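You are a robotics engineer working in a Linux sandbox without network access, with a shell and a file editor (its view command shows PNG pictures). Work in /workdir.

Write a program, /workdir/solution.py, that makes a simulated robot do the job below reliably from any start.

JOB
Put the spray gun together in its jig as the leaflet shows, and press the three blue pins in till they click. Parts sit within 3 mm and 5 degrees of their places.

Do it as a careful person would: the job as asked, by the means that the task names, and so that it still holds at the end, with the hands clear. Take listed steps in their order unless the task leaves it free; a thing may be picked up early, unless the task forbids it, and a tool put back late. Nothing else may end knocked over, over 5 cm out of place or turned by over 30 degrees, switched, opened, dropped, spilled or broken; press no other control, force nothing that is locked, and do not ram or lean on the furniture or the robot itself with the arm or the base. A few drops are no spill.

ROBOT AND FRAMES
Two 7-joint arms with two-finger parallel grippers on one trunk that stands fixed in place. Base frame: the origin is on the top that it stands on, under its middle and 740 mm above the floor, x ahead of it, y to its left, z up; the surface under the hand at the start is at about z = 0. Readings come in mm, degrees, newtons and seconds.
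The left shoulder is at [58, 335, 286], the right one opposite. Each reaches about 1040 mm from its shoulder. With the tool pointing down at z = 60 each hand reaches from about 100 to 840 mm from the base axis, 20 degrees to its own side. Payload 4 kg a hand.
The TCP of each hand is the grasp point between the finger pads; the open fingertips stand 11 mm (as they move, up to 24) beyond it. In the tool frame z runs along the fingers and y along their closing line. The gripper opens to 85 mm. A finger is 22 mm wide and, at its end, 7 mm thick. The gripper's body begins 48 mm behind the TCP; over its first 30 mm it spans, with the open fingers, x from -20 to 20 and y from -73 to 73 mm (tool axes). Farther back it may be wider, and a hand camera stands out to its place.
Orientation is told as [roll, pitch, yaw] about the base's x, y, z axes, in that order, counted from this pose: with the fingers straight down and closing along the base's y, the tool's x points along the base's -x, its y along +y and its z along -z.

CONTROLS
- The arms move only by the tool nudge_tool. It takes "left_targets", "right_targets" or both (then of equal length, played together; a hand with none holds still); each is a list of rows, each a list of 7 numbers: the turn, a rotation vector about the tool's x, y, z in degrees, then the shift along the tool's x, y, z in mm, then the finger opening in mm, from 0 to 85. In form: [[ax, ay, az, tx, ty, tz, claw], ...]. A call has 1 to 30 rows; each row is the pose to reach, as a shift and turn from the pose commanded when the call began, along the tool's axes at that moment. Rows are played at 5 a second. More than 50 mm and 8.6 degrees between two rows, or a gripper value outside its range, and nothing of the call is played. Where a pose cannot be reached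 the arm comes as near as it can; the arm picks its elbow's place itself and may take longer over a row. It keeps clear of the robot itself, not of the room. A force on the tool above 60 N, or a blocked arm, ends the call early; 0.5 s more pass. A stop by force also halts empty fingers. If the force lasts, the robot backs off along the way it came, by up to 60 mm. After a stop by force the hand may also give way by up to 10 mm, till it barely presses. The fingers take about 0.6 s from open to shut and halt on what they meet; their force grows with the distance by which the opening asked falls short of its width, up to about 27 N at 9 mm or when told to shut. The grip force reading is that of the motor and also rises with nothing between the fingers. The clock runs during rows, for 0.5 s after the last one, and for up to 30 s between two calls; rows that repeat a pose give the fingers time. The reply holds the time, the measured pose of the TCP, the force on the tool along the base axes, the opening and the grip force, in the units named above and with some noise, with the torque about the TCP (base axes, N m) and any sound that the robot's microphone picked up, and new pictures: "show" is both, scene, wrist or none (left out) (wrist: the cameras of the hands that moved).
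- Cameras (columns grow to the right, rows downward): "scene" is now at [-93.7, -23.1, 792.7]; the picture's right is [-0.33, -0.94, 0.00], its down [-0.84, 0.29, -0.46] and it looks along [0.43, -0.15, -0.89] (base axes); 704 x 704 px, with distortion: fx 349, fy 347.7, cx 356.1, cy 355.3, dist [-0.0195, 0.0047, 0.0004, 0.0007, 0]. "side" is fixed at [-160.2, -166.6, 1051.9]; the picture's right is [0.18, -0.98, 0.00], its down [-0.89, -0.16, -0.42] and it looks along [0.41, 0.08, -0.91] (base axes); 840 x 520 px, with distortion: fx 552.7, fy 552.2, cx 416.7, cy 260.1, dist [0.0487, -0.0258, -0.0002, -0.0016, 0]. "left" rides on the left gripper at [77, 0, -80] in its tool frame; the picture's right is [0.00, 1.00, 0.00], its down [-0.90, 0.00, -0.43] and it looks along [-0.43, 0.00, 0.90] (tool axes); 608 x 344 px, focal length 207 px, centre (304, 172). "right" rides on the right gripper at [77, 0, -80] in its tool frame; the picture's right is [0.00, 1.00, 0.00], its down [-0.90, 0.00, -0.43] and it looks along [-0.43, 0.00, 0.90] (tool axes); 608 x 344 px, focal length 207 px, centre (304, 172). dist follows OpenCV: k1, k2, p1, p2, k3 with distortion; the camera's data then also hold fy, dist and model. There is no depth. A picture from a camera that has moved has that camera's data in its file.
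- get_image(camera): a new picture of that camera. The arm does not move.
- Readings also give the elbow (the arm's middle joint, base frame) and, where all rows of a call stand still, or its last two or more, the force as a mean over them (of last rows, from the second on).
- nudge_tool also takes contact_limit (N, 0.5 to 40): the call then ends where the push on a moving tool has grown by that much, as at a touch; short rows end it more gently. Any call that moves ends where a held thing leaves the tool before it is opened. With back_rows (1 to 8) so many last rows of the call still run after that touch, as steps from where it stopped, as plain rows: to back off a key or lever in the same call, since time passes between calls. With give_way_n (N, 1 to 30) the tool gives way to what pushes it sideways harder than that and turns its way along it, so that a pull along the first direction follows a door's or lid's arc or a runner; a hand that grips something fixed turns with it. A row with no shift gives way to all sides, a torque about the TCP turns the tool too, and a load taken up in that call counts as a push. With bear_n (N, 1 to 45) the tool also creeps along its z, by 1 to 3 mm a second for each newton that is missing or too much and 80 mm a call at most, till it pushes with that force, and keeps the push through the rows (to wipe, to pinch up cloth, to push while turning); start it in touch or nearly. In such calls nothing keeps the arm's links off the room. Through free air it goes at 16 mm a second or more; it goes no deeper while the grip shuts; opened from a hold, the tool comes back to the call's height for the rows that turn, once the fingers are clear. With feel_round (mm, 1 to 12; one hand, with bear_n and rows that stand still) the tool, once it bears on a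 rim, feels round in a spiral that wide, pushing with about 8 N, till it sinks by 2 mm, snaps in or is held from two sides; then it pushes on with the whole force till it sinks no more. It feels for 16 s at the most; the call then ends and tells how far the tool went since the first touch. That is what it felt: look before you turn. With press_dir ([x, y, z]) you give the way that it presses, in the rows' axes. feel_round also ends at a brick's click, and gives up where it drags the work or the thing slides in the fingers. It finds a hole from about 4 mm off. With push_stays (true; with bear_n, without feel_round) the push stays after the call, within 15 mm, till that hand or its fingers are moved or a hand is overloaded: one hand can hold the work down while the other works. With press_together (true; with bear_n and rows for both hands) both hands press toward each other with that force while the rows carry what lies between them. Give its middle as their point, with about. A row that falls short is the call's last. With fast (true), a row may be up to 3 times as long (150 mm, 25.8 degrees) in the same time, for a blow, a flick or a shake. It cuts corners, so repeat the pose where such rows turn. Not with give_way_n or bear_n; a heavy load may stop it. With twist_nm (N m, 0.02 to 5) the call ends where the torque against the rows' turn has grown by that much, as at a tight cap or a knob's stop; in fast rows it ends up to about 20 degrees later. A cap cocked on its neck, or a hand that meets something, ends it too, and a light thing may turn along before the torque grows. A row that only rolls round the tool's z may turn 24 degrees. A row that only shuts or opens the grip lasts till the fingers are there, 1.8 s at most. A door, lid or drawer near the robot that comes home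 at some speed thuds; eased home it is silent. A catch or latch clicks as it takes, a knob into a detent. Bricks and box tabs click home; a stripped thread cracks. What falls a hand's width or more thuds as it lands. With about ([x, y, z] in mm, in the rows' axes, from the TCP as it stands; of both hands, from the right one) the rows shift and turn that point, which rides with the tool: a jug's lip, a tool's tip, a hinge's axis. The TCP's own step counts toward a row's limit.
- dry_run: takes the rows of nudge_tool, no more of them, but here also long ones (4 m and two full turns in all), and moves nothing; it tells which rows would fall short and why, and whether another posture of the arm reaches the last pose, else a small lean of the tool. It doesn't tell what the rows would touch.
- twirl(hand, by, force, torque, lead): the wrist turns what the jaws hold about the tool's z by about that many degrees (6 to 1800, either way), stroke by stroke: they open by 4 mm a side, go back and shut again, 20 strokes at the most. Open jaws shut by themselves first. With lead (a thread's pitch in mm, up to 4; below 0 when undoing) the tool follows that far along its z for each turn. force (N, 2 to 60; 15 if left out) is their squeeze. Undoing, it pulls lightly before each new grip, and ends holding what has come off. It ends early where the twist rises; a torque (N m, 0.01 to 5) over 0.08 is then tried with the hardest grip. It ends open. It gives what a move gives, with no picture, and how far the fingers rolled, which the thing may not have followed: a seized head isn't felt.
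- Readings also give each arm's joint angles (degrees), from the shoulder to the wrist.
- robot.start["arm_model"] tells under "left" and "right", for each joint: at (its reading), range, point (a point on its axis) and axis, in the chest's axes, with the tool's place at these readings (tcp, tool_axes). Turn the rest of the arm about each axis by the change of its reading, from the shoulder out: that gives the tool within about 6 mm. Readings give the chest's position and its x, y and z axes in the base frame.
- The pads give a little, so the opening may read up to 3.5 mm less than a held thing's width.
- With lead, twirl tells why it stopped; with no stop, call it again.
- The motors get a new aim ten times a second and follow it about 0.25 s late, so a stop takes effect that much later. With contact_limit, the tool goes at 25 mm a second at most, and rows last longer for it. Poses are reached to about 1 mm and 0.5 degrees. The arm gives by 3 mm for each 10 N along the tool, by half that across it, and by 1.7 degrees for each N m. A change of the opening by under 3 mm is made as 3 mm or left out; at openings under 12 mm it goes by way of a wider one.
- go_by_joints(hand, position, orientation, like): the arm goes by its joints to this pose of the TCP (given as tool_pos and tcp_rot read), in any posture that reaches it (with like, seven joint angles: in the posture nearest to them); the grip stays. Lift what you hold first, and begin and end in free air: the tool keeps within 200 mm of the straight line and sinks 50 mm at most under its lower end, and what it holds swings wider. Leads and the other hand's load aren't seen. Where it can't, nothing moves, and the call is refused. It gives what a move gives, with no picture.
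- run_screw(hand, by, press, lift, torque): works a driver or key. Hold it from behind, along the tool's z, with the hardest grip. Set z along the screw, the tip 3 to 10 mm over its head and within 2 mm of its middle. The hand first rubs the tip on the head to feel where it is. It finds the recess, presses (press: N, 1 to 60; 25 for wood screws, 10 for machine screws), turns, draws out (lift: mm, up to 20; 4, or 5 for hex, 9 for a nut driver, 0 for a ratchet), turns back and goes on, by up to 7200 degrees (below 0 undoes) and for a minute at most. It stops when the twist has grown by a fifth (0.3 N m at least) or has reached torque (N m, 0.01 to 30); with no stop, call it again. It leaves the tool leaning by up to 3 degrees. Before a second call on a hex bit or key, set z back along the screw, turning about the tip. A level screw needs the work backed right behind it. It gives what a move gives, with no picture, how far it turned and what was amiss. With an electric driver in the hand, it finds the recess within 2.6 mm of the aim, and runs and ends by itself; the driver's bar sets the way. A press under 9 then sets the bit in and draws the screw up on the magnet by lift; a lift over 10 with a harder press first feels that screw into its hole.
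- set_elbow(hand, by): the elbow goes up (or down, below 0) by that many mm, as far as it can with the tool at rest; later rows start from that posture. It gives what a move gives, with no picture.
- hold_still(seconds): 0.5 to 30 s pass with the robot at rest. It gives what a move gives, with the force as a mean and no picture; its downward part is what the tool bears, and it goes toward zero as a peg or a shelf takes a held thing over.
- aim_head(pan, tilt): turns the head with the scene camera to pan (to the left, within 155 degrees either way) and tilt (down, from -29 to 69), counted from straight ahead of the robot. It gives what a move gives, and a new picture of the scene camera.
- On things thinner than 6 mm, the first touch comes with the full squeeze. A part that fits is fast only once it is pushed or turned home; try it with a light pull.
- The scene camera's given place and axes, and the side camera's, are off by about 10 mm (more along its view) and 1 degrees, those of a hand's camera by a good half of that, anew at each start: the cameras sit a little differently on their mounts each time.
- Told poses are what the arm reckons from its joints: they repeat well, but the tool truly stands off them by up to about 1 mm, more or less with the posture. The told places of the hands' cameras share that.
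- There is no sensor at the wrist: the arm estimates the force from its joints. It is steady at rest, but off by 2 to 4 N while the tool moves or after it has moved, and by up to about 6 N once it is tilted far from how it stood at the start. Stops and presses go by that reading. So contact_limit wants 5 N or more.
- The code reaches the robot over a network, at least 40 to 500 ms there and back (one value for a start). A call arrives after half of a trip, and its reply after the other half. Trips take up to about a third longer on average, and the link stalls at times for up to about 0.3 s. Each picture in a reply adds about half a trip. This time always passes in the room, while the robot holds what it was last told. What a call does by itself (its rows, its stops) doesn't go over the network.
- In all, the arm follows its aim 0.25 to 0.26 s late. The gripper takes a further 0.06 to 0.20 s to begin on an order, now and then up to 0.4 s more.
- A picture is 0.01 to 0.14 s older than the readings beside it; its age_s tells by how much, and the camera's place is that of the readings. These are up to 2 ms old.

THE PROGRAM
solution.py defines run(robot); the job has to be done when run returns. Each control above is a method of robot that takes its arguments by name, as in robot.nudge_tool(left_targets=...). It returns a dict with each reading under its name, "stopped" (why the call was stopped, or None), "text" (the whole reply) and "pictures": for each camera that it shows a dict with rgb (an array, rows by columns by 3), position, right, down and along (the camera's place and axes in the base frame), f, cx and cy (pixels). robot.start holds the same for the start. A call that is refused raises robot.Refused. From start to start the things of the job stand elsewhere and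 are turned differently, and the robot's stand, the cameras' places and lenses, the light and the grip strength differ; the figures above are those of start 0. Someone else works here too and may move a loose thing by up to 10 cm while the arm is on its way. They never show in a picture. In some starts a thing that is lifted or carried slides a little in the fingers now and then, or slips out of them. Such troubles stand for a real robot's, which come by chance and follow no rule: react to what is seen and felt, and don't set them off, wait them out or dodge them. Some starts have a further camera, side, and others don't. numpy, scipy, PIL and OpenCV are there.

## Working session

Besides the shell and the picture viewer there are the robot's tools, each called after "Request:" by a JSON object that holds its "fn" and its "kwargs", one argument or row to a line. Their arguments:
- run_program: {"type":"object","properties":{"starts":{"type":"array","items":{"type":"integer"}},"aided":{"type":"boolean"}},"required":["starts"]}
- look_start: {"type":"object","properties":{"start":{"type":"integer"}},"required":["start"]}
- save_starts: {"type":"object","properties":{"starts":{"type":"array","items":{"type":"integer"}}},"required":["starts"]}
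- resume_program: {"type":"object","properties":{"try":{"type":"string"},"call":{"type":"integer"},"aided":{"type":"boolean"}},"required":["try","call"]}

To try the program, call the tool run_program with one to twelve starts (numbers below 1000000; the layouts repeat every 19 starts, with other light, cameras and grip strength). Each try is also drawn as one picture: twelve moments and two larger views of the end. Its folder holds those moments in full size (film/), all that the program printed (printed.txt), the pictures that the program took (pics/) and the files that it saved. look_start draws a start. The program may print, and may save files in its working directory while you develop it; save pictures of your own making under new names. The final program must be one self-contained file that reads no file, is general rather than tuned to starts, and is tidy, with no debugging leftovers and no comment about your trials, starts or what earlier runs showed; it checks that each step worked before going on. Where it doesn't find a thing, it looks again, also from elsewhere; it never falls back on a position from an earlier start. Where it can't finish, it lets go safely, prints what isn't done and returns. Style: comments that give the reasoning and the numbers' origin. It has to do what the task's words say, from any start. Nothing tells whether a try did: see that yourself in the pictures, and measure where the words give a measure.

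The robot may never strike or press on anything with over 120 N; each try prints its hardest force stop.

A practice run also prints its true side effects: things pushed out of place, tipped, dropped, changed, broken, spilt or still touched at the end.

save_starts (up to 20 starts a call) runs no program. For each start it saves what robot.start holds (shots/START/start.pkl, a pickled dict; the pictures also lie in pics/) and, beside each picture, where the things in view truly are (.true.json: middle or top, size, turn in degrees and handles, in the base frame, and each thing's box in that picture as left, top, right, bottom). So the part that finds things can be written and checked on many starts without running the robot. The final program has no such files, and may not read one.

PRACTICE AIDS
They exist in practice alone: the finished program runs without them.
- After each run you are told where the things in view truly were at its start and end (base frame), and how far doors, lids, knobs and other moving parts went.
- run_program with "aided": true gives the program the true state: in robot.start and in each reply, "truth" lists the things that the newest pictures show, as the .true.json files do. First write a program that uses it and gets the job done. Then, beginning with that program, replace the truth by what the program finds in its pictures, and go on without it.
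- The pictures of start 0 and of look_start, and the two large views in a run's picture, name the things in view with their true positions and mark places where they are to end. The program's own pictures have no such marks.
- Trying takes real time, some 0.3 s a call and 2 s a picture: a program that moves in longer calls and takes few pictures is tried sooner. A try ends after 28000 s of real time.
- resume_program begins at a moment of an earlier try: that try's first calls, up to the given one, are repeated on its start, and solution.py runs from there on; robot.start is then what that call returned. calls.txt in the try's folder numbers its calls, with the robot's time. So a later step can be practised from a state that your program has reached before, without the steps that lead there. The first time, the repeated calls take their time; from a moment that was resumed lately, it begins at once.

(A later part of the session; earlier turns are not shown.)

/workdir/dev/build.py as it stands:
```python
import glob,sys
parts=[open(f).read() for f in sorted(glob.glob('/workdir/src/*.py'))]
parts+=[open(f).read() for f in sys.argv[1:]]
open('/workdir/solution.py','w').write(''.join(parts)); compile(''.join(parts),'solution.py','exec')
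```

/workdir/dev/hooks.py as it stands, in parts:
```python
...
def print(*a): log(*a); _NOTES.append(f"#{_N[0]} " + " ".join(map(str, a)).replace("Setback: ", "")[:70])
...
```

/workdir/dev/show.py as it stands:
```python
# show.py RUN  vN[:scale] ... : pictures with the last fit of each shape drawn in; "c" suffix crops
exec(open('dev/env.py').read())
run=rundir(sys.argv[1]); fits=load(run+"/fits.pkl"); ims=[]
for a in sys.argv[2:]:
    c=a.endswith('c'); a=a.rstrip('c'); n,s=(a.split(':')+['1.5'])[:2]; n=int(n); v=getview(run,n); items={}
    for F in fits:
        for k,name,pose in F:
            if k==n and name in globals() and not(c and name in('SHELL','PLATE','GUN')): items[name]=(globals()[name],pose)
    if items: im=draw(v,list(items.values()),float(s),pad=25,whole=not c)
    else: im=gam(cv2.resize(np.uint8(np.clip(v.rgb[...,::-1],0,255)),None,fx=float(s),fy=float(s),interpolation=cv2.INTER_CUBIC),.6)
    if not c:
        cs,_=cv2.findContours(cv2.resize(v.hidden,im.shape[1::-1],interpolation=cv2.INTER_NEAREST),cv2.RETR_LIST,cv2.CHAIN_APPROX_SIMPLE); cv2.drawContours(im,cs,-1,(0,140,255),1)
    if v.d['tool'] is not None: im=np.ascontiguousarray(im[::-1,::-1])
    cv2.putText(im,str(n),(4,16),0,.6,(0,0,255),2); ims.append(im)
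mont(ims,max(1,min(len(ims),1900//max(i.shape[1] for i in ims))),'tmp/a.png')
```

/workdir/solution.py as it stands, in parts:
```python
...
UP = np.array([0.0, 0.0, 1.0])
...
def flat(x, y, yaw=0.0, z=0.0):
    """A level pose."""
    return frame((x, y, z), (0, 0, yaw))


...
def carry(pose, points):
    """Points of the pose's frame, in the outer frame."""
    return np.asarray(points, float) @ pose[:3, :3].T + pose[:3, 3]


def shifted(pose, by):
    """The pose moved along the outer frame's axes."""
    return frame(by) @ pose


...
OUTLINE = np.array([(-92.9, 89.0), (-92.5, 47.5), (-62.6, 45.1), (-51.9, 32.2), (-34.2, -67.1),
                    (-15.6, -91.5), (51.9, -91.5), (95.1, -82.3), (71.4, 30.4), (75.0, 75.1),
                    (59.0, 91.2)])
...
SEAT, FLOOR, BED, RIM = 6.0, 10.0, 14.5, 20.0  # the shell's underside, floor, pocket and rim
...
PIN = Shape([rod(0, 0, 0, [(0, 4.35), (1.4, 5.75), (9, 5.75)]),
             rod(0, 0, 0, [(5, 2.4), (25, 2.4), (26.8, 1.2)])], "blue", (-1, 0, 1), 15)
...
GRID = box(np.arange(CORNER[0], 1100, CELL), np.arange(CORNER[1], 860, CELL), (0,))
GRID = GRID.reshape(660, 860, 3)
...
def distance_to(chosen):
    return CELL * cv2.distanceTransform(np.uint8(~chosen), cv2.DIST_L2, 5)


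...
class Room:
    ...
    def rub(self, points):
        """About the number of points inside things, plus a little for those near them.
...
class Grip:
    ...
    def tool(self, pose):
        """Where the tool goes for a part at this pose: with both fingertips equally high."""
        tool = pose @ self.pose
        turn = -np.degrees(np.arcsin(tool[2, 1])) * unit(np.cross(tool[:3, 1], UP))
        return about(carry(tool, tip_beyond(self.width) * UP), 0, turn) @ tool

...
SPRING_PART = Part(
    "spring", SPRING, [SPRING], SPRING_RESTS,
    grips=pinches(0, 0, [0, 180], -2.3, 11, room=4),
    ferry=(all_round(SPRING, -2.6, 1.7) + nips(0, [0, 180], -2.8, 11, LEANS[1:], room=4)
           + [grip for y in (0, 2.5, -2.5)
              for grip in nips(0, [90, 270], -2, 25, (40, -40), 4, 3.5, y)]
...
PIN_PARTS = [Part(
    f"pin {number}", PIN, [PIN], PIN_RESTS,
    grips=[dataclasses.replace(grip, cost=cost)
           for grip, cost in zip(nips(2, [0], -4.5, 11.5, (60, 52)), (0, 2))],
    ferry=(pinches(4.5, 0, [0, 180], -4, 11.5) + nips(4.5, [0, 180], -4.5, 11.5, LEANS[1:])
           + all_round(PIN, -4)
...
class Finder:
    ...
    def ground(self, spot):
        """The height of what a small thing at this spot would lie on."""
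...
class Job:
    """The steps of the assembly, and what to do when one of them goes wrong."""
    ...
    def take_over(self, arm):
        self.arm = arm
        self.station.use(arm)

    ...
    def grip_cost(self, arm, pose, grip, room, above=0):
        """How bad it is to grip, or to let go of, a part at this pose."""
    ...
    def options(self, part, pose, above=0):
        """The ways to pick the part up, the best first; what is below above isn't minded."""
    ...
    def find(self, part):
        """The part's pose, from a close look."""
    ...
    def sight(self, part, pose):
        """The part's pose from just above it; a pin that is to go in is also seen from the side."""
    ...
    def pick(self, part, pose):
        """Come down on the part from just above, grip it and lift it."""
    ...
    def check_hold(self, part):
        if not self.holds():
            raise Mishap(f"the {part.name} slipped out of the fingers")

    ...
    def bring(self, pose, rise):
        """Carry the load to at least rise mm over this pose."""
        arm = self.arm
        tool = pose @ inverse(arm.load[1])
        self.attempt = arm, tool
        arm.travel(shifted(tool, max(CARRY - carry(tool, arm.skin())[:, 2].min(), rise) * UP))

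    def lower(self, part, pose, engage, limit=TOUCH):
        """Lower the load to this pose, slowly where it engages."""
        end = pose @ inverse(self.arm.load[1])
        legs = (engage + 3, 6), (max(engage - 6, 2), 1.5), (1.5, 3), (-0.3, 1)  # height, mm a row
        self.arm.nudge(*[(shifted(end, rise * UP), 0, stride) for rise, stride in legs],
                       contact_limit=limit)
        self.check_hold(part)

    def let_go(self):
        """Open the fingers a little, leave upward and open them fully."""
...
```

Request:
{"fn": "resume_program", "kwargs": {
  "try": "045_start143",
  "call": 161,
  "aided": true
}}

```text
start 143: the program ran to its end; ended at 670 s after 70 calls; force stops 0; side effects: none; picture: runs/046_start143/film.png
truly, at the start (base frame, mm): safety catch middle [392.0, 200.0, 10.0], turned -9.0 degrees; trigger middle [159.0, -68.0, 10.0], turned -46.0 degrees; gun valve middle [373.0, 37.0, 10.0], turned -92.0 degrees; gun cover middle [326.0, -462.0, 7.0], turned -158.0 degrees; trigger spring middle [410.0, 73.0, 25.0], turned -109.0 degrees; push pin middle [93.0, 57.0, 6.0], turned 153.0 degrees; push pin middle [214.0, 219.0, 6.0], turned 30.0 degrees; push pin middle [499.0, -112.0, 6.0], turned -65.0 degrees; pump manifold middle [440.0, 330.0, 28.0], turned -90.0 degrees; leaflet middle [629.0, -200.0, 133.0], turned -90.0 degrees; plunger seal middle [340.0, 341.0, 5.0], turned -90.0 degrees; plunger seal middle [340.0, 277.0, 5.0], turned -90.0 degrees; gun shell middle [364.0, -199.0, 20.0], turned -90.0 degrees; plunger seal middle [340.0, 405.0, 5.0], turned -90.0 degrees; brass ring middle [270.0, 341.0, 5.0], turned -90.0 degrees; brass ring middle [270.0, 277.0, 5.0], turned -90.0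 degrees
truly, at the end (base frame, mm): safety catch middle [297.0, -226.0, 19.0], turned -90.0 degrees; trigger middle [353.0, -198.0, 20.0], turned -91.0 degrees; gun valve middle [349.0, -177.0, 20.0], turned -90.0 degrees; gun cover middle [364.0, -198.0, 27.0], turned -90.0 degrees; trigger spring middle [420.0, -178.0, 20.0], turned -90.0 degrees; push pin middle [428.0, -261.0, 25.0], turned 130.0 degrees; push pin middle [298.0, -277.0, 26.0], turned -81.0 degrees; push pin middle [422.0, -125.0, 25.0], turned 66.0 degrees; gun shell middle [364.0, -199.0, 20.0], turned -90.0 degrees; leaflet middle [629.0, -200.0, 133.0], turned -90.0 degrees; parts block middle [389.0, 80.0, 11.0], turned -109.0 degrees; brass ring middle [270.0, 405.0, 5.0], turned -90.0 degrees; plunger seal middle [340.0, 405.0, 5.0], turned -90.0 degrees
(np.float64(1.9000000000000057), '045_start143/ck161')  [] [670s]
```

```bash
cd /workdir && grep -v ' [lr] go \|fit v' runs/046_start143/log.txt | cut -c1-150 | head -50; sed -n 1,200p src/f_arm.py | grep -n "jig\|window" | head
```

```text
===== pin 1 at call 161
    blob v163 (423.2,-124.2,50.8|[ 69.4  69.2 -69.4]) moved [0. 0.] 0.0
    sits pin 1 False
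    options (349.9,-221.6,6.0|[-76.4 -64.4 -76.4]) 120 lF84:37.1 lF84:37.8 rF84:38.0 rF84:39.2 rub 23.9
    options (403.3,-191.9,40.6|[   6.6    3.  -130.4]) 0 lD0:5.5 lD1:6.9 rD1:9.6 rD0:9.6 rub 0.9
  #172 503s l nu (407.3,-186.5,59.7|49,-0,49) gap 25.6 F[-4, 2, -2]  
  #173 505s l nu (408.3,-186.6,60.1|49,-0,49) gap 11.6 F[-4, 2, -1]  
  #174 507s l nu (407.9,-186.6,73.9|49,-0,49) gap 11.6 F[-4, 2, -2] off[-0.7 -0.2  1.6]  
      TRUTH push pin [394, -203, 51, 125, 69]
      TRUTH push pin [395, -137, 54, 109, 53]
      TRUTH push pin [401, -130, 52, 95, 37]
      TRUTH push pin [408, -126, 53, 83, 21]
      TRUTH push pin [416, -124, 56, 74, 5]
      TRUTH push pin [424, -124, 61, 67, 10]
  #181 520s l nu (406.5,-128.3,68.0|10,-0,-30) gap 11.6 F[-1, 1, 11] off[-0.3  0.3  0.9]  
      TRUTH push pin [424, -125, 43, 66, 10]
    lower pin 1 short 6.1
  #182 523s l nu (404.8,-127.0,60.3|9,-1,-29) gap 11.6 F[0, -2, 2] FEEL off[-0.4 -0.3  0.9] stopped in row 2 (left hand): it sank and bears again, or 
      TRUTH push pin [422, -125, 35, 66, 9]
  #183 525s l nu (404.7,-127.0,60.2|9,-1,-29) gap 17.6 F[0, -1, 2] off[-0.6 -0.3  0.8]  
  #184 528s l nu (395.5,-127.6,102.7|9,-1,-29) gap 84.8 F[1, 0, 0]  
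    blob v185 (419.1,-124.6,50.7|[ 69.6  69.1 -69.6]) moved [-4.2  0.1] 0.87
    sits pin 1 True
  #187 532s l nu (423.1,-124.2,83.3|30,0,-0) gap 0.0 F[1, -1, 0]  
  #188 537s l nu (426.5,-125.1,62.5|30,-0,-0) gap 0.0 F[2, 2, 13]  snap
      TRUTH push pin [423, -125, 25, 65, 2]
  #189 540s l nu (420.4,-123.9,89.3|30,0,1) gap 84.8 F[0, 0, 0]  
      TRUTH push pin [423, -125, 25, 66, 0]
===== pin 2 at call 189
    options (105.0,51.4,5.8|[  0.    0.  148.5]) 120 lD0:3.7 lD1:4.8 rD0:6.4 rD1:7.2 rub 15.7
    options (105.5,50.7,6.4|[ -5.7   1.4 152.2]) 0 lD0:3.4 rD0:5.7 lD1:6.3 rD1:8.7 rub 0.0
  #196 560s l nu (115.0,45.7,22.1|-28,0,60) gap 26.0 F[-5, 0, -4]  
  #197 562s l nu (115.0,45.6,22.2|-28,-0,60) gap 12.0 F[-5, 0, -4]  
      TRUTH push pin [93, 57, 6, 66, 90]
  #198 564s l nu (115.3,45.8,70.6|-28,-0,60) gap 12.0 F[-6, 0, -4] off[ 0.4 -0.4  1. ]  
      TRUTH push pin [93, 57, 54, 66, 90]
      TRUTH push pin [294, -132, 100, 140, 29]
      TRUTH push pin [426, -262, 60, 131, 10]
  #202 573s l nu (417.8,-248.4,68.2|-51,0,-31) gap 12.5 F[-1, 3, 10] off[ 0.3 -2.2  1.5]  
      TRUTH push pin [427, -263, 43, 131, 11]
    lower pin 2 short 7.2
  #203 578s l nu (416.9,-244.8,61.7|-50,-0,-31) gap 12.0 F[2, 0, 3] FEEL off[-0.1 -1.2  1.2] stopped in row 2 (left hand): it sank and bears again, or
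      TRUTH safety catch [298, -227, 19, -90, 2]
      TRUTH push pin [427, -259, 37, 131, 13]
  #204 580s l nu (416.9,-244.8,61.6|-50,-0,-31) gap 18.3 F[1, -1, 2] off[-0.8 -1.8  1.5]  
      TRUTH push pin [427, -260, 37, 130, 9]
  #205 582s l nu (410.9,-237.6,103.8|-50,-0,-31) gap 85.3 F[1, 0, 1]  
    blob v206 (426.9,-257.6,50.9|[ 69.6  69.1 -69.6]) moved [-1.3  3. ] 0.86
    sits pin 2 True
  #208 589s l nu (428.0,-260.7,83.0|-30,0,0) gap 0.0 F[0, 0, 0]  
107:        The others bend round the shoulder, or away from what stands behind the jig.  The
114:        back = complex(*self.station.jig[:2, 1])
```

```bash
cd /workdir && cat > dev/onend.py <<'E'
# ---- stress test: the spring and the pins are first stood on end inside the gun ----
_fetch = Job.fetch; _DONE = set(); _RNG = []
def _move(self, part, grip, targets):
    pose = self.find(part)
    w = next(w for w in self.options(part, pose) if w.grip is grip and w.cost < np.inf)
    self.take_over(w.arm); self.grip = grip
    self.pick(part, self.sight(part, w.pose))
    room = self.station.room(self.arm)
    t = min(targets, key=lambda t: self.grip_cost(self.arm, t, grip, room))
    self.bring(t, 30); self.check_hold(part); self.lower(part, shifted(t, 0.3 * UP), 3); self.last[part] = t; self.let_go(); self.grip = None
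def _fetched(self, part):
    st = self.station
    if part.small and part not in _DONE:
        _DONE.add(part)
        if not _RNG: _RNG.append(np.random.default_rng(int(abs(st.jig[0, 3] * 1000 + self.arm.pose[1, 3] * 77777))))
        rng = _RNG[0]
        rest = 1 if part is SPRING_PART else [1, 2, 1][PIN_PARTS.index(part)]
        lay = part.grips[0] if rest == 2 else [g for g in part.ferry if g.rest == 0][-1]
        pluck = next(g for g in part.ferry if g.rest == rest)
        free = distance_to(~st.bench.bare | (st.room(self.arm).close > 0)); spots = GRID[::20, ::20][free[::20, ::20] > 50]
        spot = spots[np.linalg.norm(spots - (230, st.jig[1, 3] + 190, 0), axis=1).argmin()]
        _move(self, part, lay, [flat(*spot[:2], yaw) @ part.rests[rest] for yaw in range(0, 360, 30)])
        for _ in range(200):
            local = np.array([rng.uniform(-60, 70), rng.uniform(-60, 75), 0]); p = carry(st.jig, local); g = self.finder.ground(p)
            if part is SPRING_PART and g not in (SEAT, FLOOR): continue
            if part.shape is PIN and g != SEAT: continue
            if cv2.pointPolygonTest(np.float32(OUTLINE[:, :2]), local[:2].tolist(), False) < 0: continue
            T = [flat(*p[:2], yaw, g) @ part.rests[rest] for yaw in range(0, 360, 15)]; room = st.room(self.arm)
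            if min(room.rub(carry(pluck.tool(t), pluck.points)) for t in T) < 1.5 and room.rub(carry(T[0], part.shape.corners) + 3 * UP) < 3: break
        _move(self, part, pluck, T)
        print('STOOD', part.name[:5], rest, local[:2].round(), g)
    return _fetch(self, part)
Job.fetch = _fetched
E
python3 dev/build.py dev/hooks.py dev/onend.py; python3 -c "import ast;ast.parse(open('solution.py').read())"
```

```text
(no output)
```

Request:
{"fn": "run_program", "kwargs": {
  "starts": [144,146,147],
  "aided": true
}}

```text
start 144: the program crashed; ended at 541 s after 176 calls; force stops 0; side effects: none; picture: runs/047_start144/film.png
truly, at the start (base frame, mm): safety catch middle [169.0, 239.0, 10.0], turned 97.0 degrees; trigger middle [369.0, 120.0, 10.0], turned -109.0 degrees; gun valve middle [382.0, 137.0, 10.0], turned -88.0 degrees; gun cover middle [362.0, -406.0, 7.0], turned 16.0 degrees; trigger spring middle [422.0, 232.0, 25.0], turned -90.0 degrees; push pin middle [103.0, -11.0, 6.0], turned 32.0 degrees; push pin middle [238.0, 254.0, 6.0], turned 95.0 degrees; push pin middle [211.0, 81.0, 6.0], turned -19.0 degrees; gun shell middle [364.0, -99.0, 20.0], turned -90.0 degrees; pump manifold middle [440.0, 430.0, 28.0], turned -90.0 degrees; leaflet middle [607.0, -135.0, 133.0], turned -89.0 degrees; plunger seal middle [340.0, 441.0, 5.0], turned -90.0 degrees; plunger seal middle [340.0, 377.0, 5.0], turned -90.0 degrees; plunger seal middle [340.0, 505.0, 5.0], turned -90.0 degrees; parts block middle [400.0, 232.0, 11.0], turned -90.0 degrees; brass ring middle [270.0, 441.0, 5.0], turned -90.0 degrees
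truly, at the end (base frame, mm): safety catch middle [298.0, -126.0, 19.0], turned -91.0 degrees; trigger middle [354.0, -98.0, 20.0], turned -91.0 degrees; gun valve middle [349.0, -77.0, 20.0], turned -90.0 degrees; gun cover middle [364.0, -98.0, 27.0], turned -90.0 degrees; trigger spring middle [420.0, -77.0, 20.0], turned 90.0 degrees; push pin middle [220.0, 140.0, 14.0], turned -30.0 degrees; push pin middle [238.0, 254.0, 6.0], turned 95.0 degrees; push pin middle [211.0, 81.0, 6.0], turned -19.0 degrees; parts block middle [399.0, 233.0, 11.0], turned -90.0 degrees; gun shell middle [364.0, -98.0, 20.0], turned -90.0 degrees; brass ring middle [270.0, 377.0, 5.0], turned -90.0 degrees; plunger seal middle [340.0, 377.0, 5.0], turned -90.0 degrees; brass ring middle [270.0, 441.0, 5.0], turned -90.0 degrees; plunger seal middle [340.0, 441.0, 5.0], turned -90.0 degrees; brass ring middle [270.0, 505.0, 5.0], turned -90.0 degrees; pump manifold middle [440.0, 430.0, 28.0], turned -90.0 degrees
#70 STOOD sprin 1 [ 66. -31.] 10.0 | #135 the cover isn't where it was. [540s 315MB]
Traceback (most recent call last):
  File "solution.py", line 2581, in run
    try: _run(robot)
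         ~~~~^^^^^^^
  File "solution.py", line 2450, in run
    left = job.assemble()
  File "solution.py", line 2440, in assemble
    self.step(left[0])
    ~~~~~~~~~^^^^^^^^^
  File "solution.py", line 2575, in _stepped
    try: return _step(self, part)
                ~~~~~^^^^^^^^^^^^
  File "solution.py", line 2403, in step
    self.fetch(part)
    ~~~~~~~~~~^^^^^^
  File "solution.py", line 2617, in _fetched
    _move(self, part, pluck, T)
    ~~~~~^^^^^^^^^^^^^^^^^^^^^^
  File "solution.py", line 2592, in _move
    w = next(w for w in self.options(part, pose) if w.grip is grip and w.cost < np.inf)
StopIteration

start 146: the program ran to its end; ended at 680 s after 226 calls; force stops 0; side effects: none; picture: runs/047_start146/film.png
truly, at the start (base frame, mm): safety catch middle [44.0, -84.0, 10.0], turned -141.0 degrees; trigger middle [196.0, 31.0, 10.0], turned -88.0 degrees; gun valve middle [278.0, 64.0, 10.0], turned -90.0 degrees; gun cover middle [244.0, -521.0, 7.0], turned 177.0 degrees; trigger spring middle [328.0, 126.0, 25.0], turned -85.0 degrees; push pin middle [146.0, 92.0, 6.0], turned -65.0 degrees; push pin middle [147.0, 202.0, 6.0], turned 81.0 degrees; push pin middle [75.0, 75.0, 6.0], turned -35.0 degrees; pump manifold middle [340.0, 330.0, 28.0], turned -90.0 degrees; leaflet middle [503.0, -209.0, 133.0], turned -91.0 degrees; parts block middle [306.0, 124.0, 11.0], turned -85.0 degrees; plunger seal middle [240.0, 277.0, 5.0], turned -90.0 degrees; plunger seal middle [240.0, 341.0, 5.0], turned -90.0 degrees; leaflet middle [529.0, 570.0, 133.0], turned -90.0 degrees; gun shell middle [264.0, -199.0, 20.0], turned -90.0 degrees; plunger seal middle [240.0, 405.0, 5.0], turned -90.0 degrees
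truly, at the end (base frame, mm): safety catch middle [460.0, 100.0, 10.0], turned -180.0 degrees; trigger middle [196.0, 31.0, 10.0], turned -88.0 degrees; gun valve middle [278.0, 64.0, 10.0], turned -90.0 degrees; gun cover middle [244.0, -521.0, 7.0], turned 177.0 degrees; trigger spring middle [328.0, 126.0, 25.0], turned -85.0 degrees; push pin middle [146.0, 92.0, 6.0], turned -65.0 degrees; push pin middle [147.0, 202.0, 6.0], turned 81.0 degrees; push pin middle [75.0, 75.0, 6.0], turned -35.0 degrees; ceramic plunger middle [240.0, 735.0, 20.0], turned -90.0 degrees; ceramic plunger middle [240.0, 793.0, 20.0], turned -90.0 degrees; ceramic plunger middle [240.0, 851.0, 20.0], turned -90.0 degrees; brass ring middle [170.0, 405.0, 5.0], turned -90.0 degrees; plunger seal middle [240.0, 405.0, 5.0], turned -90.0 degrees; leaflet middle [529.0, 570.0, 133.0], turned -90.0 degrees; brass ring middle [170.0, 341.0, 5.0], turned -90.0 degrees
#41 stopped (left hand): the held thing left the tool. | #63 the safety catch isn't where it was. | #69 the safety catch isn't where it was. | #86 the safety catch isn't where it was. | #97 the safety catch isn't where it was. | #115 the safety catch isn't where it was. | #126 the safety catch isn't where it was. | #132 the safety catch isn't where it was. | #149 the safety catch isn't where it was. | #158 the safety catch isn't where it was. | #177 the safety catch isn't where it was. | #186 the safety catch isn't where it was. | #192 the safety catch isn't where it was. | #218 the safety catch isn't where it was. | #224 the safety catch isn't where it was. | #226 Not done: safety catch, trigger, spring, valve, cover, pin 1, pin 2, p [680s 306MB]

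start 147: the program crashed; ended at 525 s after 172 calls; force stops 0; side effects: none; picture: runs/047_start147/film.png
truly, at the start (base frame, mm): safety catch middle [396.0, 206.0, 10.0], turned -64.0 degrees; trigger middle [166.0, -6.0, 10.0], turned -68.0 degrees; gun valve middle [327.0, 45.0, 10.0], turned -90.0 degrees; gun cover middle [275.0, -560.0, 7.0], turned 9.0 degrees; trigger spring middle [337.0, 131.0, 25.0], turned -91.0 degrees; push pin middle [72.0, 143.0, 6.0], turned -137.0 degrees; push pin middle [81.0, 93.0, 6.0], turned -180.0 degrees; push pin middle [561.0, 30.0, 6.0], turned -162.0 degrees; leaflet middle [563.0, -228.0, 133.0], turned -86.0 degrees; gun shell middle [314.0, -199.0, 20.0], turned -90.0 degrees; pump manifold middle [390.0, 330.0, 28.0], turned -90.0 degrees; plunger seal middle [290.0, 341.0, 5.0], turned -90.0 degrees; plunger seal middle [290.0, 277.0, 5.0], turned -90.0 degrees; plunger seal middle [290.0, 405.0, 5.0], turned -90.0 degrees; parts block middle [315.0, 131.0, 11.0], turned -91.0 degrees; leaflet middle [579.0, 570.0, 133.0], turned -90.0 degrees
truly, at the end (base frame, mm): safety catch middle [247.0, -226.0, 19.0], turned -90.0 degrees; trigger middle [304.0, -198.0, 20.0], turned -90.0 degrees; gun valve middle [299.0, -177.0, 20.0], turned -90.0 degrees; gun cover middle [314.0, -198.0, 27.0], turned -90.0 degrees; trigger spring middle [370.0, -177.0, 20.0], turned 90.0 degrees; push pin middle [72.0, 143.0, 6.0], turned -137.0 degrees; push pin middle [81.0, 93.0, 6.0], turned -180.0 degrees; push pin middle [561.0, 30.0, 6.0], turned -162.0 degrees; parts block middle [316.0, 131.0, 11.0], turned -92.0 degrees; brass ring middle [220.0, 277.0, 5.0], turned -90.0 degrees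; plunger seal middle [290.0, 277.0, 5.0], turned -90.0 degrees; brass ring middle [220.0, 341.0, 5.0], turned -90.0 degrees; plunger seal middle [290.0, 341.0, 5.0], turned -90.0 degrees; brass ring middle [220.0, 405.0, 5.0], turned -90.0 degrees; plunger seal middle [290.0, 405.0, 5.0], turned -90.0 degrees; pump manifold middle [390.0, 330.0, 28.0], turned -90.0 degrees
#93 STOOD sprin 1 [21. 17.] 6.0 [524s 296MB]
Traceback (most recent call last):
  File "solution.py", line 2581, in run
    try: _run(robot)
         ~~~~^^^^^^^
  File "solution.py", line 2450, in run
    left = job.assemble()
  File "solution.py", line 2440, in assemble
    self.step(left[0])
    ~~~~~~~~~^^^^^^^^^
  File "solution.py", line 2575, in _stepped
    try: return _step(self, part)
                ~~~~~^^^^^^^^^^^^
  File "solution.py", line 2403, in step
    self.fetch(part)
    ~~~~~~~~~~^^^^^^
  File "solution.py", line 2609, in _fetched
    _move(self, part, lay, [flat(*spot[:2], yaw) @ part.rests[rest] for yaw in range(0, 360, 30)])
    ~~~~~^^^^^^^^^^^^^^^^^^^^^^^^^^^^^^^^^^^^^^^^^^^^^^^^^^^^^^^^^^^^^^^^^^^^^^^^^^^^^^^^^^^^^^^^^
  File "solution.py", line 2592, in _move
    w = next(w for w in self.options(part, pose) if w.grip is grip and w.cost < np.inf)
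StopIteration
```

```bash
cd /workdir; sed -n 1,175p runs/047_start146/log.txt | grep -v ' [lr] go .*\] *$' | cut -c1-170 | head -130
```

```text
===== safety catch at call 0
    fit v2 SHELL [-0.  -3.8  1.7] 0.88/137
    fit v7 SHELL [ 9.3 -5.5  2.5] 0.55/325
    fit v7 SHELL+PLATE [ 1.9  0.8 -4.8 -0.1  0.3 -0.2 -2.9  1.3 -0.8 -0.1 -0.4 -0.1] 0.91/327 1.00/221 0.82/407 0.89/303 0.70/419 0.88/320 0.65/396 0.69/325
    options (34.4,-83.0,0.0|[  -0.    -0.  -139.5]) 120 lF8:19.4 lF10:21.5 lF12:24.0 lF6:24.0 rub 17.4
    fit v24 SHELL+PLATE [ 2.1 -1.5 -1.5  0.   0.1 -0.1 -0.6  0.5  0.  -0.1 -0.2 -0.1] 0.95/330 1.00/258 0.91/376 0.90/325 0.73/414 0.88/339 0.93/415 0.99/289
    fit v34 CATCH [-0.6  0.3  0.   0.  -0.  -3.3] 1.00/61
    fit v34 CATCH [-0.5 -2.1 -0.   0.   0.  -3.4] 0.19/72
    fit v34 CATCH [-0.5  1.7 -0.   0.  -0.  13.2] 0.27/70
    fit v34 CATCH [-1.6 -2.2  0.   0.  -0.   7.7] 0.27/66
    fit v34 CATCH [ 0.1 -0.1 -0.  -0.  -0.   3.2] 0.22/82
    fit v34 CATCH [-1.1  0.7  0.   0.  -0.  -6.7] 0.23/62
    fit v34 CATCH [-0.6 -0.1 -0.  -0.  -0.  -1.5] 0.19/86
    fit v34 CATCH [ 0.4 -0.4  0.   0.  -0.  -9. ] 0.45/60
    options (30.9,-79.8,0.0|[   0.     0.  -139.8]) 0 lF8:16.0 lF10:16.5 lF12:18.9 lF6:18.9 rub 0.7
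    fit v36 CATCH [-0.2  0.6 -0.  -0.   0.  -0.2] 0.85/62
  #37 132s l nu (47.7,-92.5,28.5|140,0,-0) gap 18.8 F[1, -1, 2]  
  #38 133s l nu (47.8,-92.6,28.7|140,0,-0) gap 8.8 F[1, -1, 3]  
  #39 135s l nu (46.7,-93.5,76.8|140,0,-0) gap 8.8 F[1, 0, 0] off[ 0.7  0.7 -0.4]  
      TRUTH safety catch [43, -85, 58, -141, 0]
  #40 139s l go (130.8,-67.0,77.5|203,0,-0) q[80,32,1,113,-1,35,-102] stopped (left hand): the held thing left the tool; the commanded pose is now the measured  
      TRUTH safety catch [152, -87, 12, -169, 162]
  #41 141s l nu (130.6,-67.3,126.9|203,0,-0) gap 0.0 F[2, -1, -2]  
   TRAVEL FAILED 39 (150.0,-57.9,76.7|220,-0,-0) stopped (left hand): the held thing left the tool
Setback: stopped (left hand): the held thing left the tool.
  #42 142s l nu (130.6,-67.2,126.8|203,0,-0) gap 6.0 F[2, -1, -2]  
  #43 145s l nu (130.5,-67.1,172.3|203,0,-0) gap 85.2 F[0, 0, 1]  
===== safety catch at call 43
    options (127.4,-78.2,0.0|[0. 0. 0.]) 120 lD0:1.5 lD1:3.0 lF3:14.5 lF5:16.7 rub 0.2
    fit v45 CATCH [ 1.4 -0.1  0.   0.  -0.  -0.2] 0.43/63
    fit v45 CATCH [ 1.2  0.1  1.  -0.6 -1.2  0.1] 0.41/63
    fit v45 CATCH [ 1.5 -2.4 -0.   0.  -0.  -2.1] 0.26/65
    fit v45 CATCH [-1.4  0.7  0.   0.  -0.   1.1] 0.40/65
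    fit v45 CATCH [-2.9 -2.2 -0.   0.   0.  -1.4] 0.19/80
    fit v45 CATCH [-1.1  1.1  0.  -0.  -0.   0.4] 0.35/77
    fit v45 CATCH [-5.  -3.5 -0.   0.   0.   2. ] 0.24/75
    fit v45 CATCH [-0.1 -1.1 -0.   0.  -0.  -2.9] 0.41/58
    fit v45 CATCH [ 0.7 -1.1 -0.  -0.  -0.  -7.4] 0.25/65
    fit v45 CATCH [ 0.3  0.5  0.   0.  -0.  -1.2] 0.70/60
    fit v45 CATCH [ -0.2  -0.4   1.6 -10.6  -4.7   0.6] 0.90/63
    fit v45 CATCH [ 0. -0.  0. -0. -0.  0.] 0.92/63
    fit v45 CATCH [ 3.4  0.6  0.  -0.   0.   4.1] 0.25/68
    options (144.3,-99.0,22.3|[-12.4 174.7 -16.7]) 0 lF25:22.8 lF64:23.0 rF25:25.9 lD0:inf rub 0.2
    fit v48 CATCH [ 1.4  2.2 -0.   0.  -0.   3.1] 0.52/65
    fit v45 CATCH+CATCH [ 0.8  1.5 -0.9 12.7  2.6 -2. ] 0.70/60 0.66/67
    fit v45 CATCH+CATCH [  2.1   0.4 -12.7  10.2  -0.5   1.2] 0.53/62 0.78/67
    fit v45 CATCH+CATCH [-1.7  1.3 10.5  0.3  0.2  0.3] 0.92/62 0.23/64
    fit v48 CATCH [ 0.2  0.2  0.  -0.  -0.   0.9] 0.71/66
  #49 162s l nu (161.4,-89.2,27.0|171,0,-29) gap 52.4 F[2, -1, 2]  
  #50 164s l nu (161.4,-89.2,27.1|171,0,-29) gap 37.6 F[2, -1, 2]  
  #51 166s l nu (161.6,-88.9,74.6|171,-0,-28) gap 37.6 F[2, -1, -1] off[-0.8 -0.  -2.2]  
      TRUTH safety catch [152, -86, 60, -169, 162]
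      TRUTH safety catch [169, -20, 114, -133, 123]
      TRUTH safety catch [222, 101, 59, -170, 73]
  #54 179s l nu (227.2,115.1,23.3|60,0,60) gap 37.6 F[1, 1, 6] off[-1.  -0.7 -2.6]  
      TRUTH safety catch [222, 102, 13, -170, 73]
    lower safety catch short 1.4
  #55 180s l nu (227.2,115.2,23.3|60,0,60) gap 43.6 F[2, 0, 1] off[-2.2 -0.1  1.4]  
      TRUTH safety catch [220, 100, 10, 148, 90]
  #56 183s l nu (235.0,128.9,57.7|60,-0,60) gap 85.2 F[1, -1, -2]  
    options (213.4,114.8,7.1|[  86.4   67.1 -101.3]) 120 lF24:18.2 rF24:23.1 lF25:26.7 lF31:31.1 rub 0.1
    fit v58 CATCH [ 0.6 -0.8 -0.   0.   0.   2.1] 0.32/60
    fit v58 CATCH [ 0.1 -0.4  0.   0.   0.   0.8] 0.18/74
    fit v58 CATCH [ 0.4 -0.5 -0.  -0.   0.   1.5] 0.73/70
    fit v58 CATCH [-0.9  2.1 -0.   0.   0.   4.3] 0.19/83
    fit v58 CATCH [ 0.3 -0.1  0.  -0.   0.  -0.2] 0.91/70
    fit v58 CATCH [ 0.7  8.4 -0.   0.   0.   3.5] 0.24/79
    fit v58 CATCH [-0.3  0.8 -0.  -0.   0.  -1.9] 0.77/62
    fit v58 CATCH [-0.3  1.6 -0.   0.   0.   0.4] 0.23/78
    fit v58 CATCH [-0.4 -0.1  0.   0.  -0.   4.5] 0.28/61
    fit v58 CATCH [-1.2 -3.1  0.  -0.  -0.   2.6] 0.12/74
    options (207.3,96.7,19.5|[-95.1 -28.9 -74.6]) 0 rF63:23.7 lF63:24.1 lF62:29.3 lF67:31.1 rub 0.4
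    fit v63 CATCH [-1.3 -2.6  0.  -0.  -0.  -5.7] 0.38/69
Setback: the safety catch isn't where it was.
===== safety catch at call 63
    options (207.3,96.7,19.5|[-95.1 -28.9 -74.6]) 120 rF63:28.9 lF63:29.2 rF65:29.5 rF68:29.5 rub 0.4
    fit v66 CATCH [ 1.3 -1.2  0.  -0.  -0.  -4. ] 0.38/61
    fit v66 CATCH [ 0.5  0.2 -0.  -0.   0.   1.8] 0.70/73
    fit v66 CATCH [ 0.4 -0.1  0.  -0.   0.   0.2] 0.93/71
    fit v66 CATCH [-0.3  0.7  0.  -0.  -0.  -0.4] 0.64/58
    fit v66 CATCH [ 2.2 -0.7 -0.  -0.  -0.  -0.4] 0.37/60
    options (207.7,96.1,19.5|[-94.9 -29.2 -74.2]) 0 rF63:28.7 lF63:29.3 rF65:29.5 rF68:29.5 rub 0.0
    fit v69 CATCH [-1.4 -1.8  0.  -0.  -0.  -4.8] 0.32/68
Setback: the safety catch isn't where it was.
===== safety catch at call 69
    options (207.7,96.1,19.5|[-94.9 -29.2 -74.2]) 120 rF65:29.5 rF68:29.5 rF67:31.4 rF69:31.4 rub 0.0
    fit v72 CATCH [ 1.2 -1.2  0.  -0.  -0.  -4.7] 0.39/61
    fit v72 CATCH [ 0.2  0.1 -0.  -0.   0.  -0.4] 0.80/75
    fit v72 CATCH [ 0.3 -0.2  0.  -0.   0.   0.2] 0.91/67
    fit v72 CATCH [-0.9  0.9 -0.   0.  -0.   2.5] 0.79/58
    fit v72 CATCH [ 2.1 -0.7 -0.  -0.  -0.  -0.9] 0.36/59
    options (207.8,96.0,19.5|[-94.9 -29.2 -74.2]) 0 rF65:29.5 rF68:29.5 rF67:31.4 rF69:31.4 rub 0.0
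    fit v74 CATCH [ 0.3  0.   0.  -0.   0.  -1.1] 0.77/75
  #75 236s r nu (219.3,100.0,25.8|148,-0,0) gap 29.2 F[-2, 0, 1]  
  #76 238s r nu (219.3,99.9,25.8|148,-0,0) gap 19.2 F[-1, 0, 1]  
  #77 240s r nu (219.9,100.2,74.0|148,-0,0) gap 19.2 F[0, -1, -1] off[ 0.7 -0.4 -2.5]  
      TRUTH safety catch [221, 100, 59, 148, 90]
      TRUTH safety catch [460, 140, 58, -90, 90]
  #79 252s r nu (460.4,139.7,26.6|-90,0,-0) gap 19.2 F[0, 0, 3] off[ 1.  -0.4 -1.9]  
      TRUTH safety catch [460, 141, 11, -90, 90]
    lower safety catch short 0.3
  #80 253s r nu (460.0,139.5,25.9|-90,0,-0) gap 24.8 F[0, 0, 1] off[ 1.2  0.  -1.6]  
  #81 256s r nu (459.7,139.8,71.2|-90,0,0) gap 85.2 F[-2, -1, -1]  
    options (469.5,132.2,19.4|[-19.2 -88.5  19.2]) 120 rF63:18.8 lF63:22.7 rF65:30.6 rF68:30.6 rub 0.0
    fit v83 CATCH [-0.2  2.7 -0.   0.  -0.  -0.4] 0.37/60
    fit v83 CATCH [ 0.2  0.4 -0.  -0.   0.   0.8] 0.67/70
    fit v83 CATCH [-0.2  0.3  0.  -0.  -0.   0.2] 0.97/66
    fit v83 CATCH [-0.2 -0.2 -0.   0.   0.   0.2] 0.78/58
    fit v83 CATCH [-0.8  1.4 -0.  -0.  -0.  -1.7] 0.28/61
    options (469.8,132.0,19.5|[-19.1 -88.5  19.4]) 0 rF63:18.8 lF63:22.6 rF65:30.6 rF68:30.6 rub 0.0
    fit v86 CATCH [ 1.  -0.2  0.  -0.  -0.   0.3] 0.34/70
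Setback: the safety catch isn't where it was.
===== safety catch at call 86
    options (469.8,132.0,19.5|[-19.1 -88.5  19.4]) 120 lF63:25.6 rF63:27.8 rF65:30.6 rF68:30.6 rub 0.0
    fit v94 CATCH [-0.5  2.3  0.   0.  -0.  -4. ] 0.33/60
    fit v94 CATCH [ 0.8  2.6  0.  -0.  -0.   4.6] 0.21/68
    fit v94 CATCH [ 0.6  2.6  0.  -0.  -0.   3.9] 0.20/65
    fit v94 CATCH [-0.8 -0.7 -0.  -0.   0.   0.6] 0.72/72
    fit v94 CATCH [-0.2 -0.8  0.  -0.  -0.   4.9] 0.36/78
    fit v94 CATCH [ 0.4 -1.   0.  -0.  -0.   5.9] 0.35/80
    fit v94 CATCH [-0.3  0.3  0.  -0.   0.   0.2] 0.93/75
    fit v94 CATCH [ 0.3 -0.4  0.   0.  -0.   1.1] 0.44/73
    fit v94 CATCH [-0.8 -0.6  0.   0.  -0.   6.6] 0.43/76
    fit v94 CATCH [-0.4 -1.  -0.  -0.   0.  -0.4] 0.80/60
    fit v94 CATCH [ 1.9 -0.3  0.  -0.  -0.  -0.9] 0.48/66
    fit v94 CATCH [-0.1  0.5  0.  -0.  -0.   0.4] 0.48/65
    fit v94 CATCH [-0.4  2.6  0.   0.   0.   0.7] 0.36/61
```

```bash
cd /workdir && grep -v ' [lr] go \|fit v' runs/047_start144/log.txt | cut -c1-170 | tail -14; echo; grep -v ' [lr] go \|fit v' runs/047_start147/log.txt | cut -c1-170 | tail -26 | head -8;  grep -v ' [lr] go \|fit v' runs/047_start144/log.txt | grep -A12 STOOD | cut -c1-150;  grep -v ' [lr] go \|fit v' runs/047_start147/log.txt | grep -A12 STOOD | cut -c1-150; grep -A3 "options" runs/047_start144/log.txt | tail -30 | cut -c1-150
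```

```text
Traceback (most recent call last):
  File "solution.py", line 2575, in _stepped
    try: return _step(self, part)
                ~~~~~^^^^^^^^^^^^
  File "solution.py", line 2403, in step
    self.fetch(part)
    ~~~~~~~~~~^^^^^^
  File "solution.py", line 2617, in _fetched
    _move(self, part, pluck, T)
    ~~~~~^^^^^^^^^^^^^^^^^^^^^^
  File "solution.py", line 2592, in _move
    w = next(w for w in self.options(part, pose) if w.grip is grip and w.cost < np.inf)
StopIteration


  #164 495s r nu (326.1,-543.8,71.9|-69,-0,-0) gap 44.6 F[1, 0, 0] off[-0.4 -0.5 -0.3]  
      TRUTH gun cover [275, -560, 55, 9, 0]
      TRUTH gun cover [314, -198, 55, -90, 0]
  #167 507s r nu (321.8,-250.9,44.2|192,-0,-0) gap 44.6 F[-1, 1, 0] off[-0.2 -0.2  0.2]  
      TRUTH gun cover [314, -198, 27, -90, 0]
    lower cover short 0.1
  #168 508s r nu (322.0,-251.0,44.1|192,-0,-0) gap 50.8 F[-1, 0, 1] off[-0.3 -0.4  0.1]  
  #169 511s r nu (321.9,-251.0,88.4|192,-0,-0) gap 84.8 F[0, 1, 0]  
STOOD sprin 1 [ 66. -31.] 10.0
    options (333.8,-163.5,22.5|[ -0. -90.  -0.]) 120 rF80:20.4 rF80:20.6 rF80:20.8 rF77:20.9 rub 37.3
    blob v72 coil (330.0,-158.4,15.5|[  0.   0. -63.]) moved [-1.8  3.1] 0.16
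    blob v72 coil (298.7,-179.1,15.5|[  -0.   -0. -117.]) moved [ 1.7 -8.2] 0.25
    blob v72 ring (333.8,-163.5,12.5|[ -0. -90.  -0.]) moved [0. 0.] 0.81
    blob v72 ring (333.8,-163.5,18.5|[ -0. -90.  -0.]) moved [0. 0.] 1.0
    blob v72 ring (333.8,-163.5,22.5|[ -0. -90.  -0.]) moved [0. 0.] 1.0
    blob v72 ring (333.8,-163.5,22.5|[ -0. -90.  -0.]) moved [0. 0.] 1.0
    blob v72 ring (334.8,-163.5,27.0|[ -0. -90.  -0.]) moved [1. 0.] 1.0
    blob v72 ring (334.8,-163.5,32.5|[ -0. -90.  -0.]) moved [1. 0.] 0.81
    options (333.8,-163.5,22.5|[ -0. -90.  -0.]) 0 rF94:28.9 rF94:29.3 rF94:31.8 rF94:32.7 rub 0.4
    blob v72 ring (333.8,-163.5,22.5|[-46.7 -80.9 -46.7]) moved [0. 0.] 1.0
  #75 229s r nu (323.2,-144.0,35.0|120,0,60) gap 24.9 F[-2, 1, 0]  
STOOD sprin 1 [21. 17.] 6.0
    options (331.7,-219.6,18.5|[-69.3 -69.3 -69.3]) 120 lF80:19.4 lF77:20.2 lF80:20.4 lF77:21.0 rub 72.7
    blob v95 coil (408.2,-251.2,11.5|[  -0.   -0. -147.]) moved [-2.6 -8. ] 0.21
    blob v95 ring (331.7,-219.6,12.5|[ -0. -90.  -0.]) moved [0. 0.] 0.81
    blob v95 ring (331.7,-219.6,18.5|[ -0. -90.  -0.]) moved [0. 0.] 1.0
    blob v95 ring (331.7,-219.6,18.5|[ -0. -90.  -0.]) moved [0. 0.] 1.0
    blob v95 ring (331.7,-219.6,22.5|[ -0. -90.  -0.]) moved [0. 0.] 0.81
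    blob v95 ring (331.7,-219.6,27.0|[ -0. -90.  -0.]) moved [0. 0.] 0.52
    options (331.7,-219.6,18.5|[ -0. -90.  -0.]) 0 lF95:35.7 lF95:35.7 lF96:36.7 lF97:36.7 rub 0.6
    blob v95 ring (331.7,-219.6,18.5|[-69.3 -69.3 -69.3]) moved [0. 0.] 1.0
  #98 306s l nu (331.8,-219.4,49.0|90,0,-0) gap 19.1 F[1, -1, 1]  
  #99 308s l nu (331.9,-219.5,49.3|90,0,0) gap 10.9 F[1, -1, 1]  
      TRUTH trigger spring [333, -218, 19, 20, 90]
    fit v137 COVER+LABEL [-0.3  1.   0.3 -0.1  0.2 -2.8] 0.89/299 1.00/60
--
    options (410.8,-408.2,0.1|[-0.   0.  13.7]) 0 rD0:0.5 rD2:2.1 rD1:3.4 rF3:13.5 rub 0.0
  #138 435s r go (372.8,-151.0,113.0|192,0,-0) q[12,26,-23,118,15,39,-34]  
    fit v139 PLATE [ 0.6  0.7 -0.1 -0.6] 1.00/274
    fit v139 PLATE+SHELL [-0.  -0.  -0.   0.  -0.8 -0.6 -0.1  0.7] 1.00/274 0.75/330
--
    options (89.7,-17.0,5.8|[ 0.   0.  28.5]) 120 rF5:17.1 rF7:17.9 rF10:20.3 lF5:20.3 rub 23.1
  #157 490s r go (206.8,-53.1,71.1|-51,-0,18) q[43,26,-2,134,-45,24,127]  
  #158 492s r go (136.2,-10.3,64.0|0,0,25) q[54,36,-4,119,-28,43,146]  
    fit v159 PIN [-0.6 -0.4  0.   0.3 -0.6] 1.00/34
--
    options (91.4,-18.7,6.5|[-1.4  4.8 31.7]) 0 rF82:31.3 rF84:32.9 lF82:34.3 lF84:36.0 rub 5.3
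  #160 500s r go (129.8,-0.9,116.2|261,-27,-16) q[59,36,-2,104,-20,66,33]  
  #161 504s r go (126.4,2.9,117.8|212,0,-35) q[71,40,13,99,-24,76,-14]  
  #162 505s r go (125.5,3.3,67.3|212,0,-35) q[70,46,12,100,-26,69,-12]  
--
    options (220.0,140.0,0.0|[110.4 -29.6 110.4]) 120 rF84:34.4 rF84:36.6 lF84:37.2 lF84:37.5 rub 0.0
  #174 540s r go (237.4,110.1,71.8|-60,-0,25) q[61,37,12,114,-60,36,119]  
    fit v175 PIN [-0.3 -1.  -0.  -0.2 -0.8] 0.94/33
    fit v175 PIN [-0.2  0.2 -0.  -3.1 -1.7] 1.00/34
--
    options (220.0,139.4,26.8|[ 9.2 89.7 -9.2]) 0 rD0:0.6 rD0:0.6 rD0:0.7 rD0:0.8 rub 0.0
Traceback (most recent call last):
  File "solution.py", line 2575, in _stepped
    try: return _step(self, part)
--
    w = next(w for w in self.options(part, pose) if w.grip is grip and w.cost < np.inf)
StopIteration
```

```bash
cd /workdir && grep "options.*) 0 \|Setback\|TRUTH" runs/047_start146/log.txt | cut -c1-130 | tail -48; grep -B1 "Setback" runs/047_start146/log.txt | grep fit | cut -c1-80; python3 dev/show.py 47_146 63:5c 69:5c 74:5c 86:5c 97:5c 115:5c 126:5c 132:5c 48:5c 36:5c
```

```text
Setback: the safety catch isn't where it was.
    options (207.7,96.1,19.5|[-94.9 -29.2 -74.2]) 0 rF63:28.7 lF63:29.3 rF65:29.5 rF68:29.5 rub 0.0
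Setback: the safety catch isn't where it was.
    options (207.8,96.0,19.5|[-94.9 -29.2 -74.2]) 0 rF65:29.5 rF68:29.5 rF67:31.4 rF69:31.4 rub 0.0
      TRUTH safety catch [221, 100, 59, 148, 90]
      TRUTH safety catch [460, 140, 58, -90, 90]
      TRUTH safety catch [460, 141, 11, -90, 90]
    options (469.8,132.0,19.5|[-19.1 -88.5  19.4]) 0 rF63:18.8 lF63:22.6 rF65:30.6 rF68:30.6 rub 0.0
Setback: the safety catch isn't where it was.
    options (469.7,132.8,19.5|[-19.  -88.5  19.4]) 0 lF63:22.6 lF65:29.4 lF68:29.4 rF63:30.6 rub 0.0
Setback: the safety catch isn't where it was.
    options (469.6,133.0,19.5|[-19.1 -88.5  19.3]) 0 lF65:29.4 lF68:29.4 lF67:31.2 lF69:31.2 rub 0.0
      TRUTH safety catch [460, 142, 59, -90, 90]
      TRUTH safety catch [500, 140, 58, -90, 90]
      TRUTH safety catch [500, 140, 11, -90, 90]
    options (509.5,131.4,19.5|[-18.3 -88.8  20.2]) 0 lF63:18.5 rF63:22.2 lF65:29.6 lF68:29.6 rub 0.1
Setback: the safety catch isn't where it was.
    options (509.7,130.3,19.5|[-20.  -88.3  18.4]) 0 rF63:22.0 lF63:29.9 rF65:31.0 rF68:31.0 rub 0.0
Setback: the safety catch isn't where it was.
    options (509.8,130.3,19.5|[-19.5 -88.4  18.9]) 0 rF63:30.8 rF65:31.0 rF68:31.0 rF66:32.1 rub 0.0
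Setback: the safety catch isn't where it was.
    options (509.6,130.1,19.5|[-20.  -88.3  18.5]) 0 rF65:31.0 rF68:31.0 rF66:32.1 lF65:32.6 rub 0.0
      TRUTH safety catch [501, 140, 59, -90, 90]
      TRUTH safety catch [460, 181, 58, -89, 90]
      TRUTH safety catch [460, 180, 11, -89, 90]
    options (469.5,170.7,19.5|[-18.5 -88.7  20. ]) 0 rF63:19.6 lF63:25.1 rF62:26.2 rF65:31.0 rub 0.0
Setback: the safety catch isn't where it was.
    options (469.2,171.2,19.5|[-19.9 -88.3  18.5]) 0 lF63:25.0 lF65:29.4 lF68:29.4 rF63:30.8 rub 0.0
Setback: the safety catch isn't where it was.
    options (469.4,171.7,19.5|[-18.7 -88.6  19.7]) 0 lF65:29.4 lF68:29.4 lF67:31.2 lF69:31.2 rub 0.0
      TRUTH safety catch [459, 180, 59, -89, 90]
      TRUTH safety catch [500, 220, 58, -61, 90]
      TRUTH safety catch [500, 220, 11, -61, 90]
    options (512.6,216.9,19.5|[  4.9 -92.8  42.9]) 0 lF63:18.2 rF63:22.0 lF65:29.5 lF68:29.5 rub 0.0
Setback: the safety catch isn't where it was.
    options (513.0,216.1,19.5|[  4.3 -92.7  42.3]) 0 rF63:22.0 lF63:29.9 lF65:32.5 lF68:32.5 rub 0.0
Setback: the safety catch isn't where it was.
    options (513.0,215.6,19.5|[  3.1 -92.6  41.2]) 0 rF63:30.8 lF65:32.5 lF68:32.5 lF63:32.7 rub 0.0
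Setback: the safety catch isn't where it was.
    options (512.6,216.4,19.5|[  4.1 -92.7  42.1]) 0 lF65:29.5 lF68:29.5 lF69:31.2 lF71:31.9 rub 0.0
      TRUTH safety catch [500, 219, 59, -61, 90]
      TRUTH safety catch [460, 100, 58, 180, 90]
      TRUTH safety catch [460, 100, 10, 180, 90]
      TRUTH safety catch [460, 100, 10, -180, 90]
    options (450.2,90.9,19.5|[-79.  -51.1 -50.7]) 0 lF63:18.3 lF65:29.5 lF68:29.5 lF66:31.3 rub 0.0
Setback: the safety catch isn't where it was.
    options (451.0,91.3,19.5|[-79.5 -50.5 -51.4]) 0 lF63:26.9 lF65:29.5 lF68:29.5 lF66:31.3 rub 0.0
Setback: the safety catch isn't where it was.
    fit v63 CATCH [-1.3 -2.6  0.  -0.  -0.  -5.7] 0.38/69
    fit v69 CATCH [-1.4 -1.8  0.  -0.  -0.  -4.8] 0.32/68
    fit v86 CATCH [ 1.  -0.2  0.  -0.  -0.   0.3] 0.34/70
    fit v97 CATCH [ 0.2 -0.6  0.   0.  -0.   2.8] 0.37/71
    fit v115 CATCH [ 0.4 -0.   0.  -0.   0.  -0.6] 0.42/71
    fit v126 CATCH [ 0.9 -0.1  0.  -0.   0.   2.3] 0.37/70
    fit v132 CATCH [ 0.4 -0.5  0.   0.  -0.   2.4] 0.36/69
    fit v149 CATCH [ 1.3  0.3  0.   0.  -0.   2.3] 0.40/68
    fit v158 CATCH [ 0.3  0.3 -0.  -0.   0.   2.1] 0.35/72
    fit v177 CATCH [ 0.6  0.2  0.  -0.  -0.   1. ] 0.35/71
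    fit v186 CATCH [ 1.4 -0.2  0.  -0.  -0.   0.7] 0.32/69
    fit v192 CATCH [0.3 0.7 0.  0.  0.  0.4] 0.31/71
    fit v218 CATCH [ 0.1 -0.6  0.  -0.   0.   0.3] 0.31/74
    fit v224 CATCH [-0.9 -0.7  0.   0.   0.   0.7] 0.32/72
```

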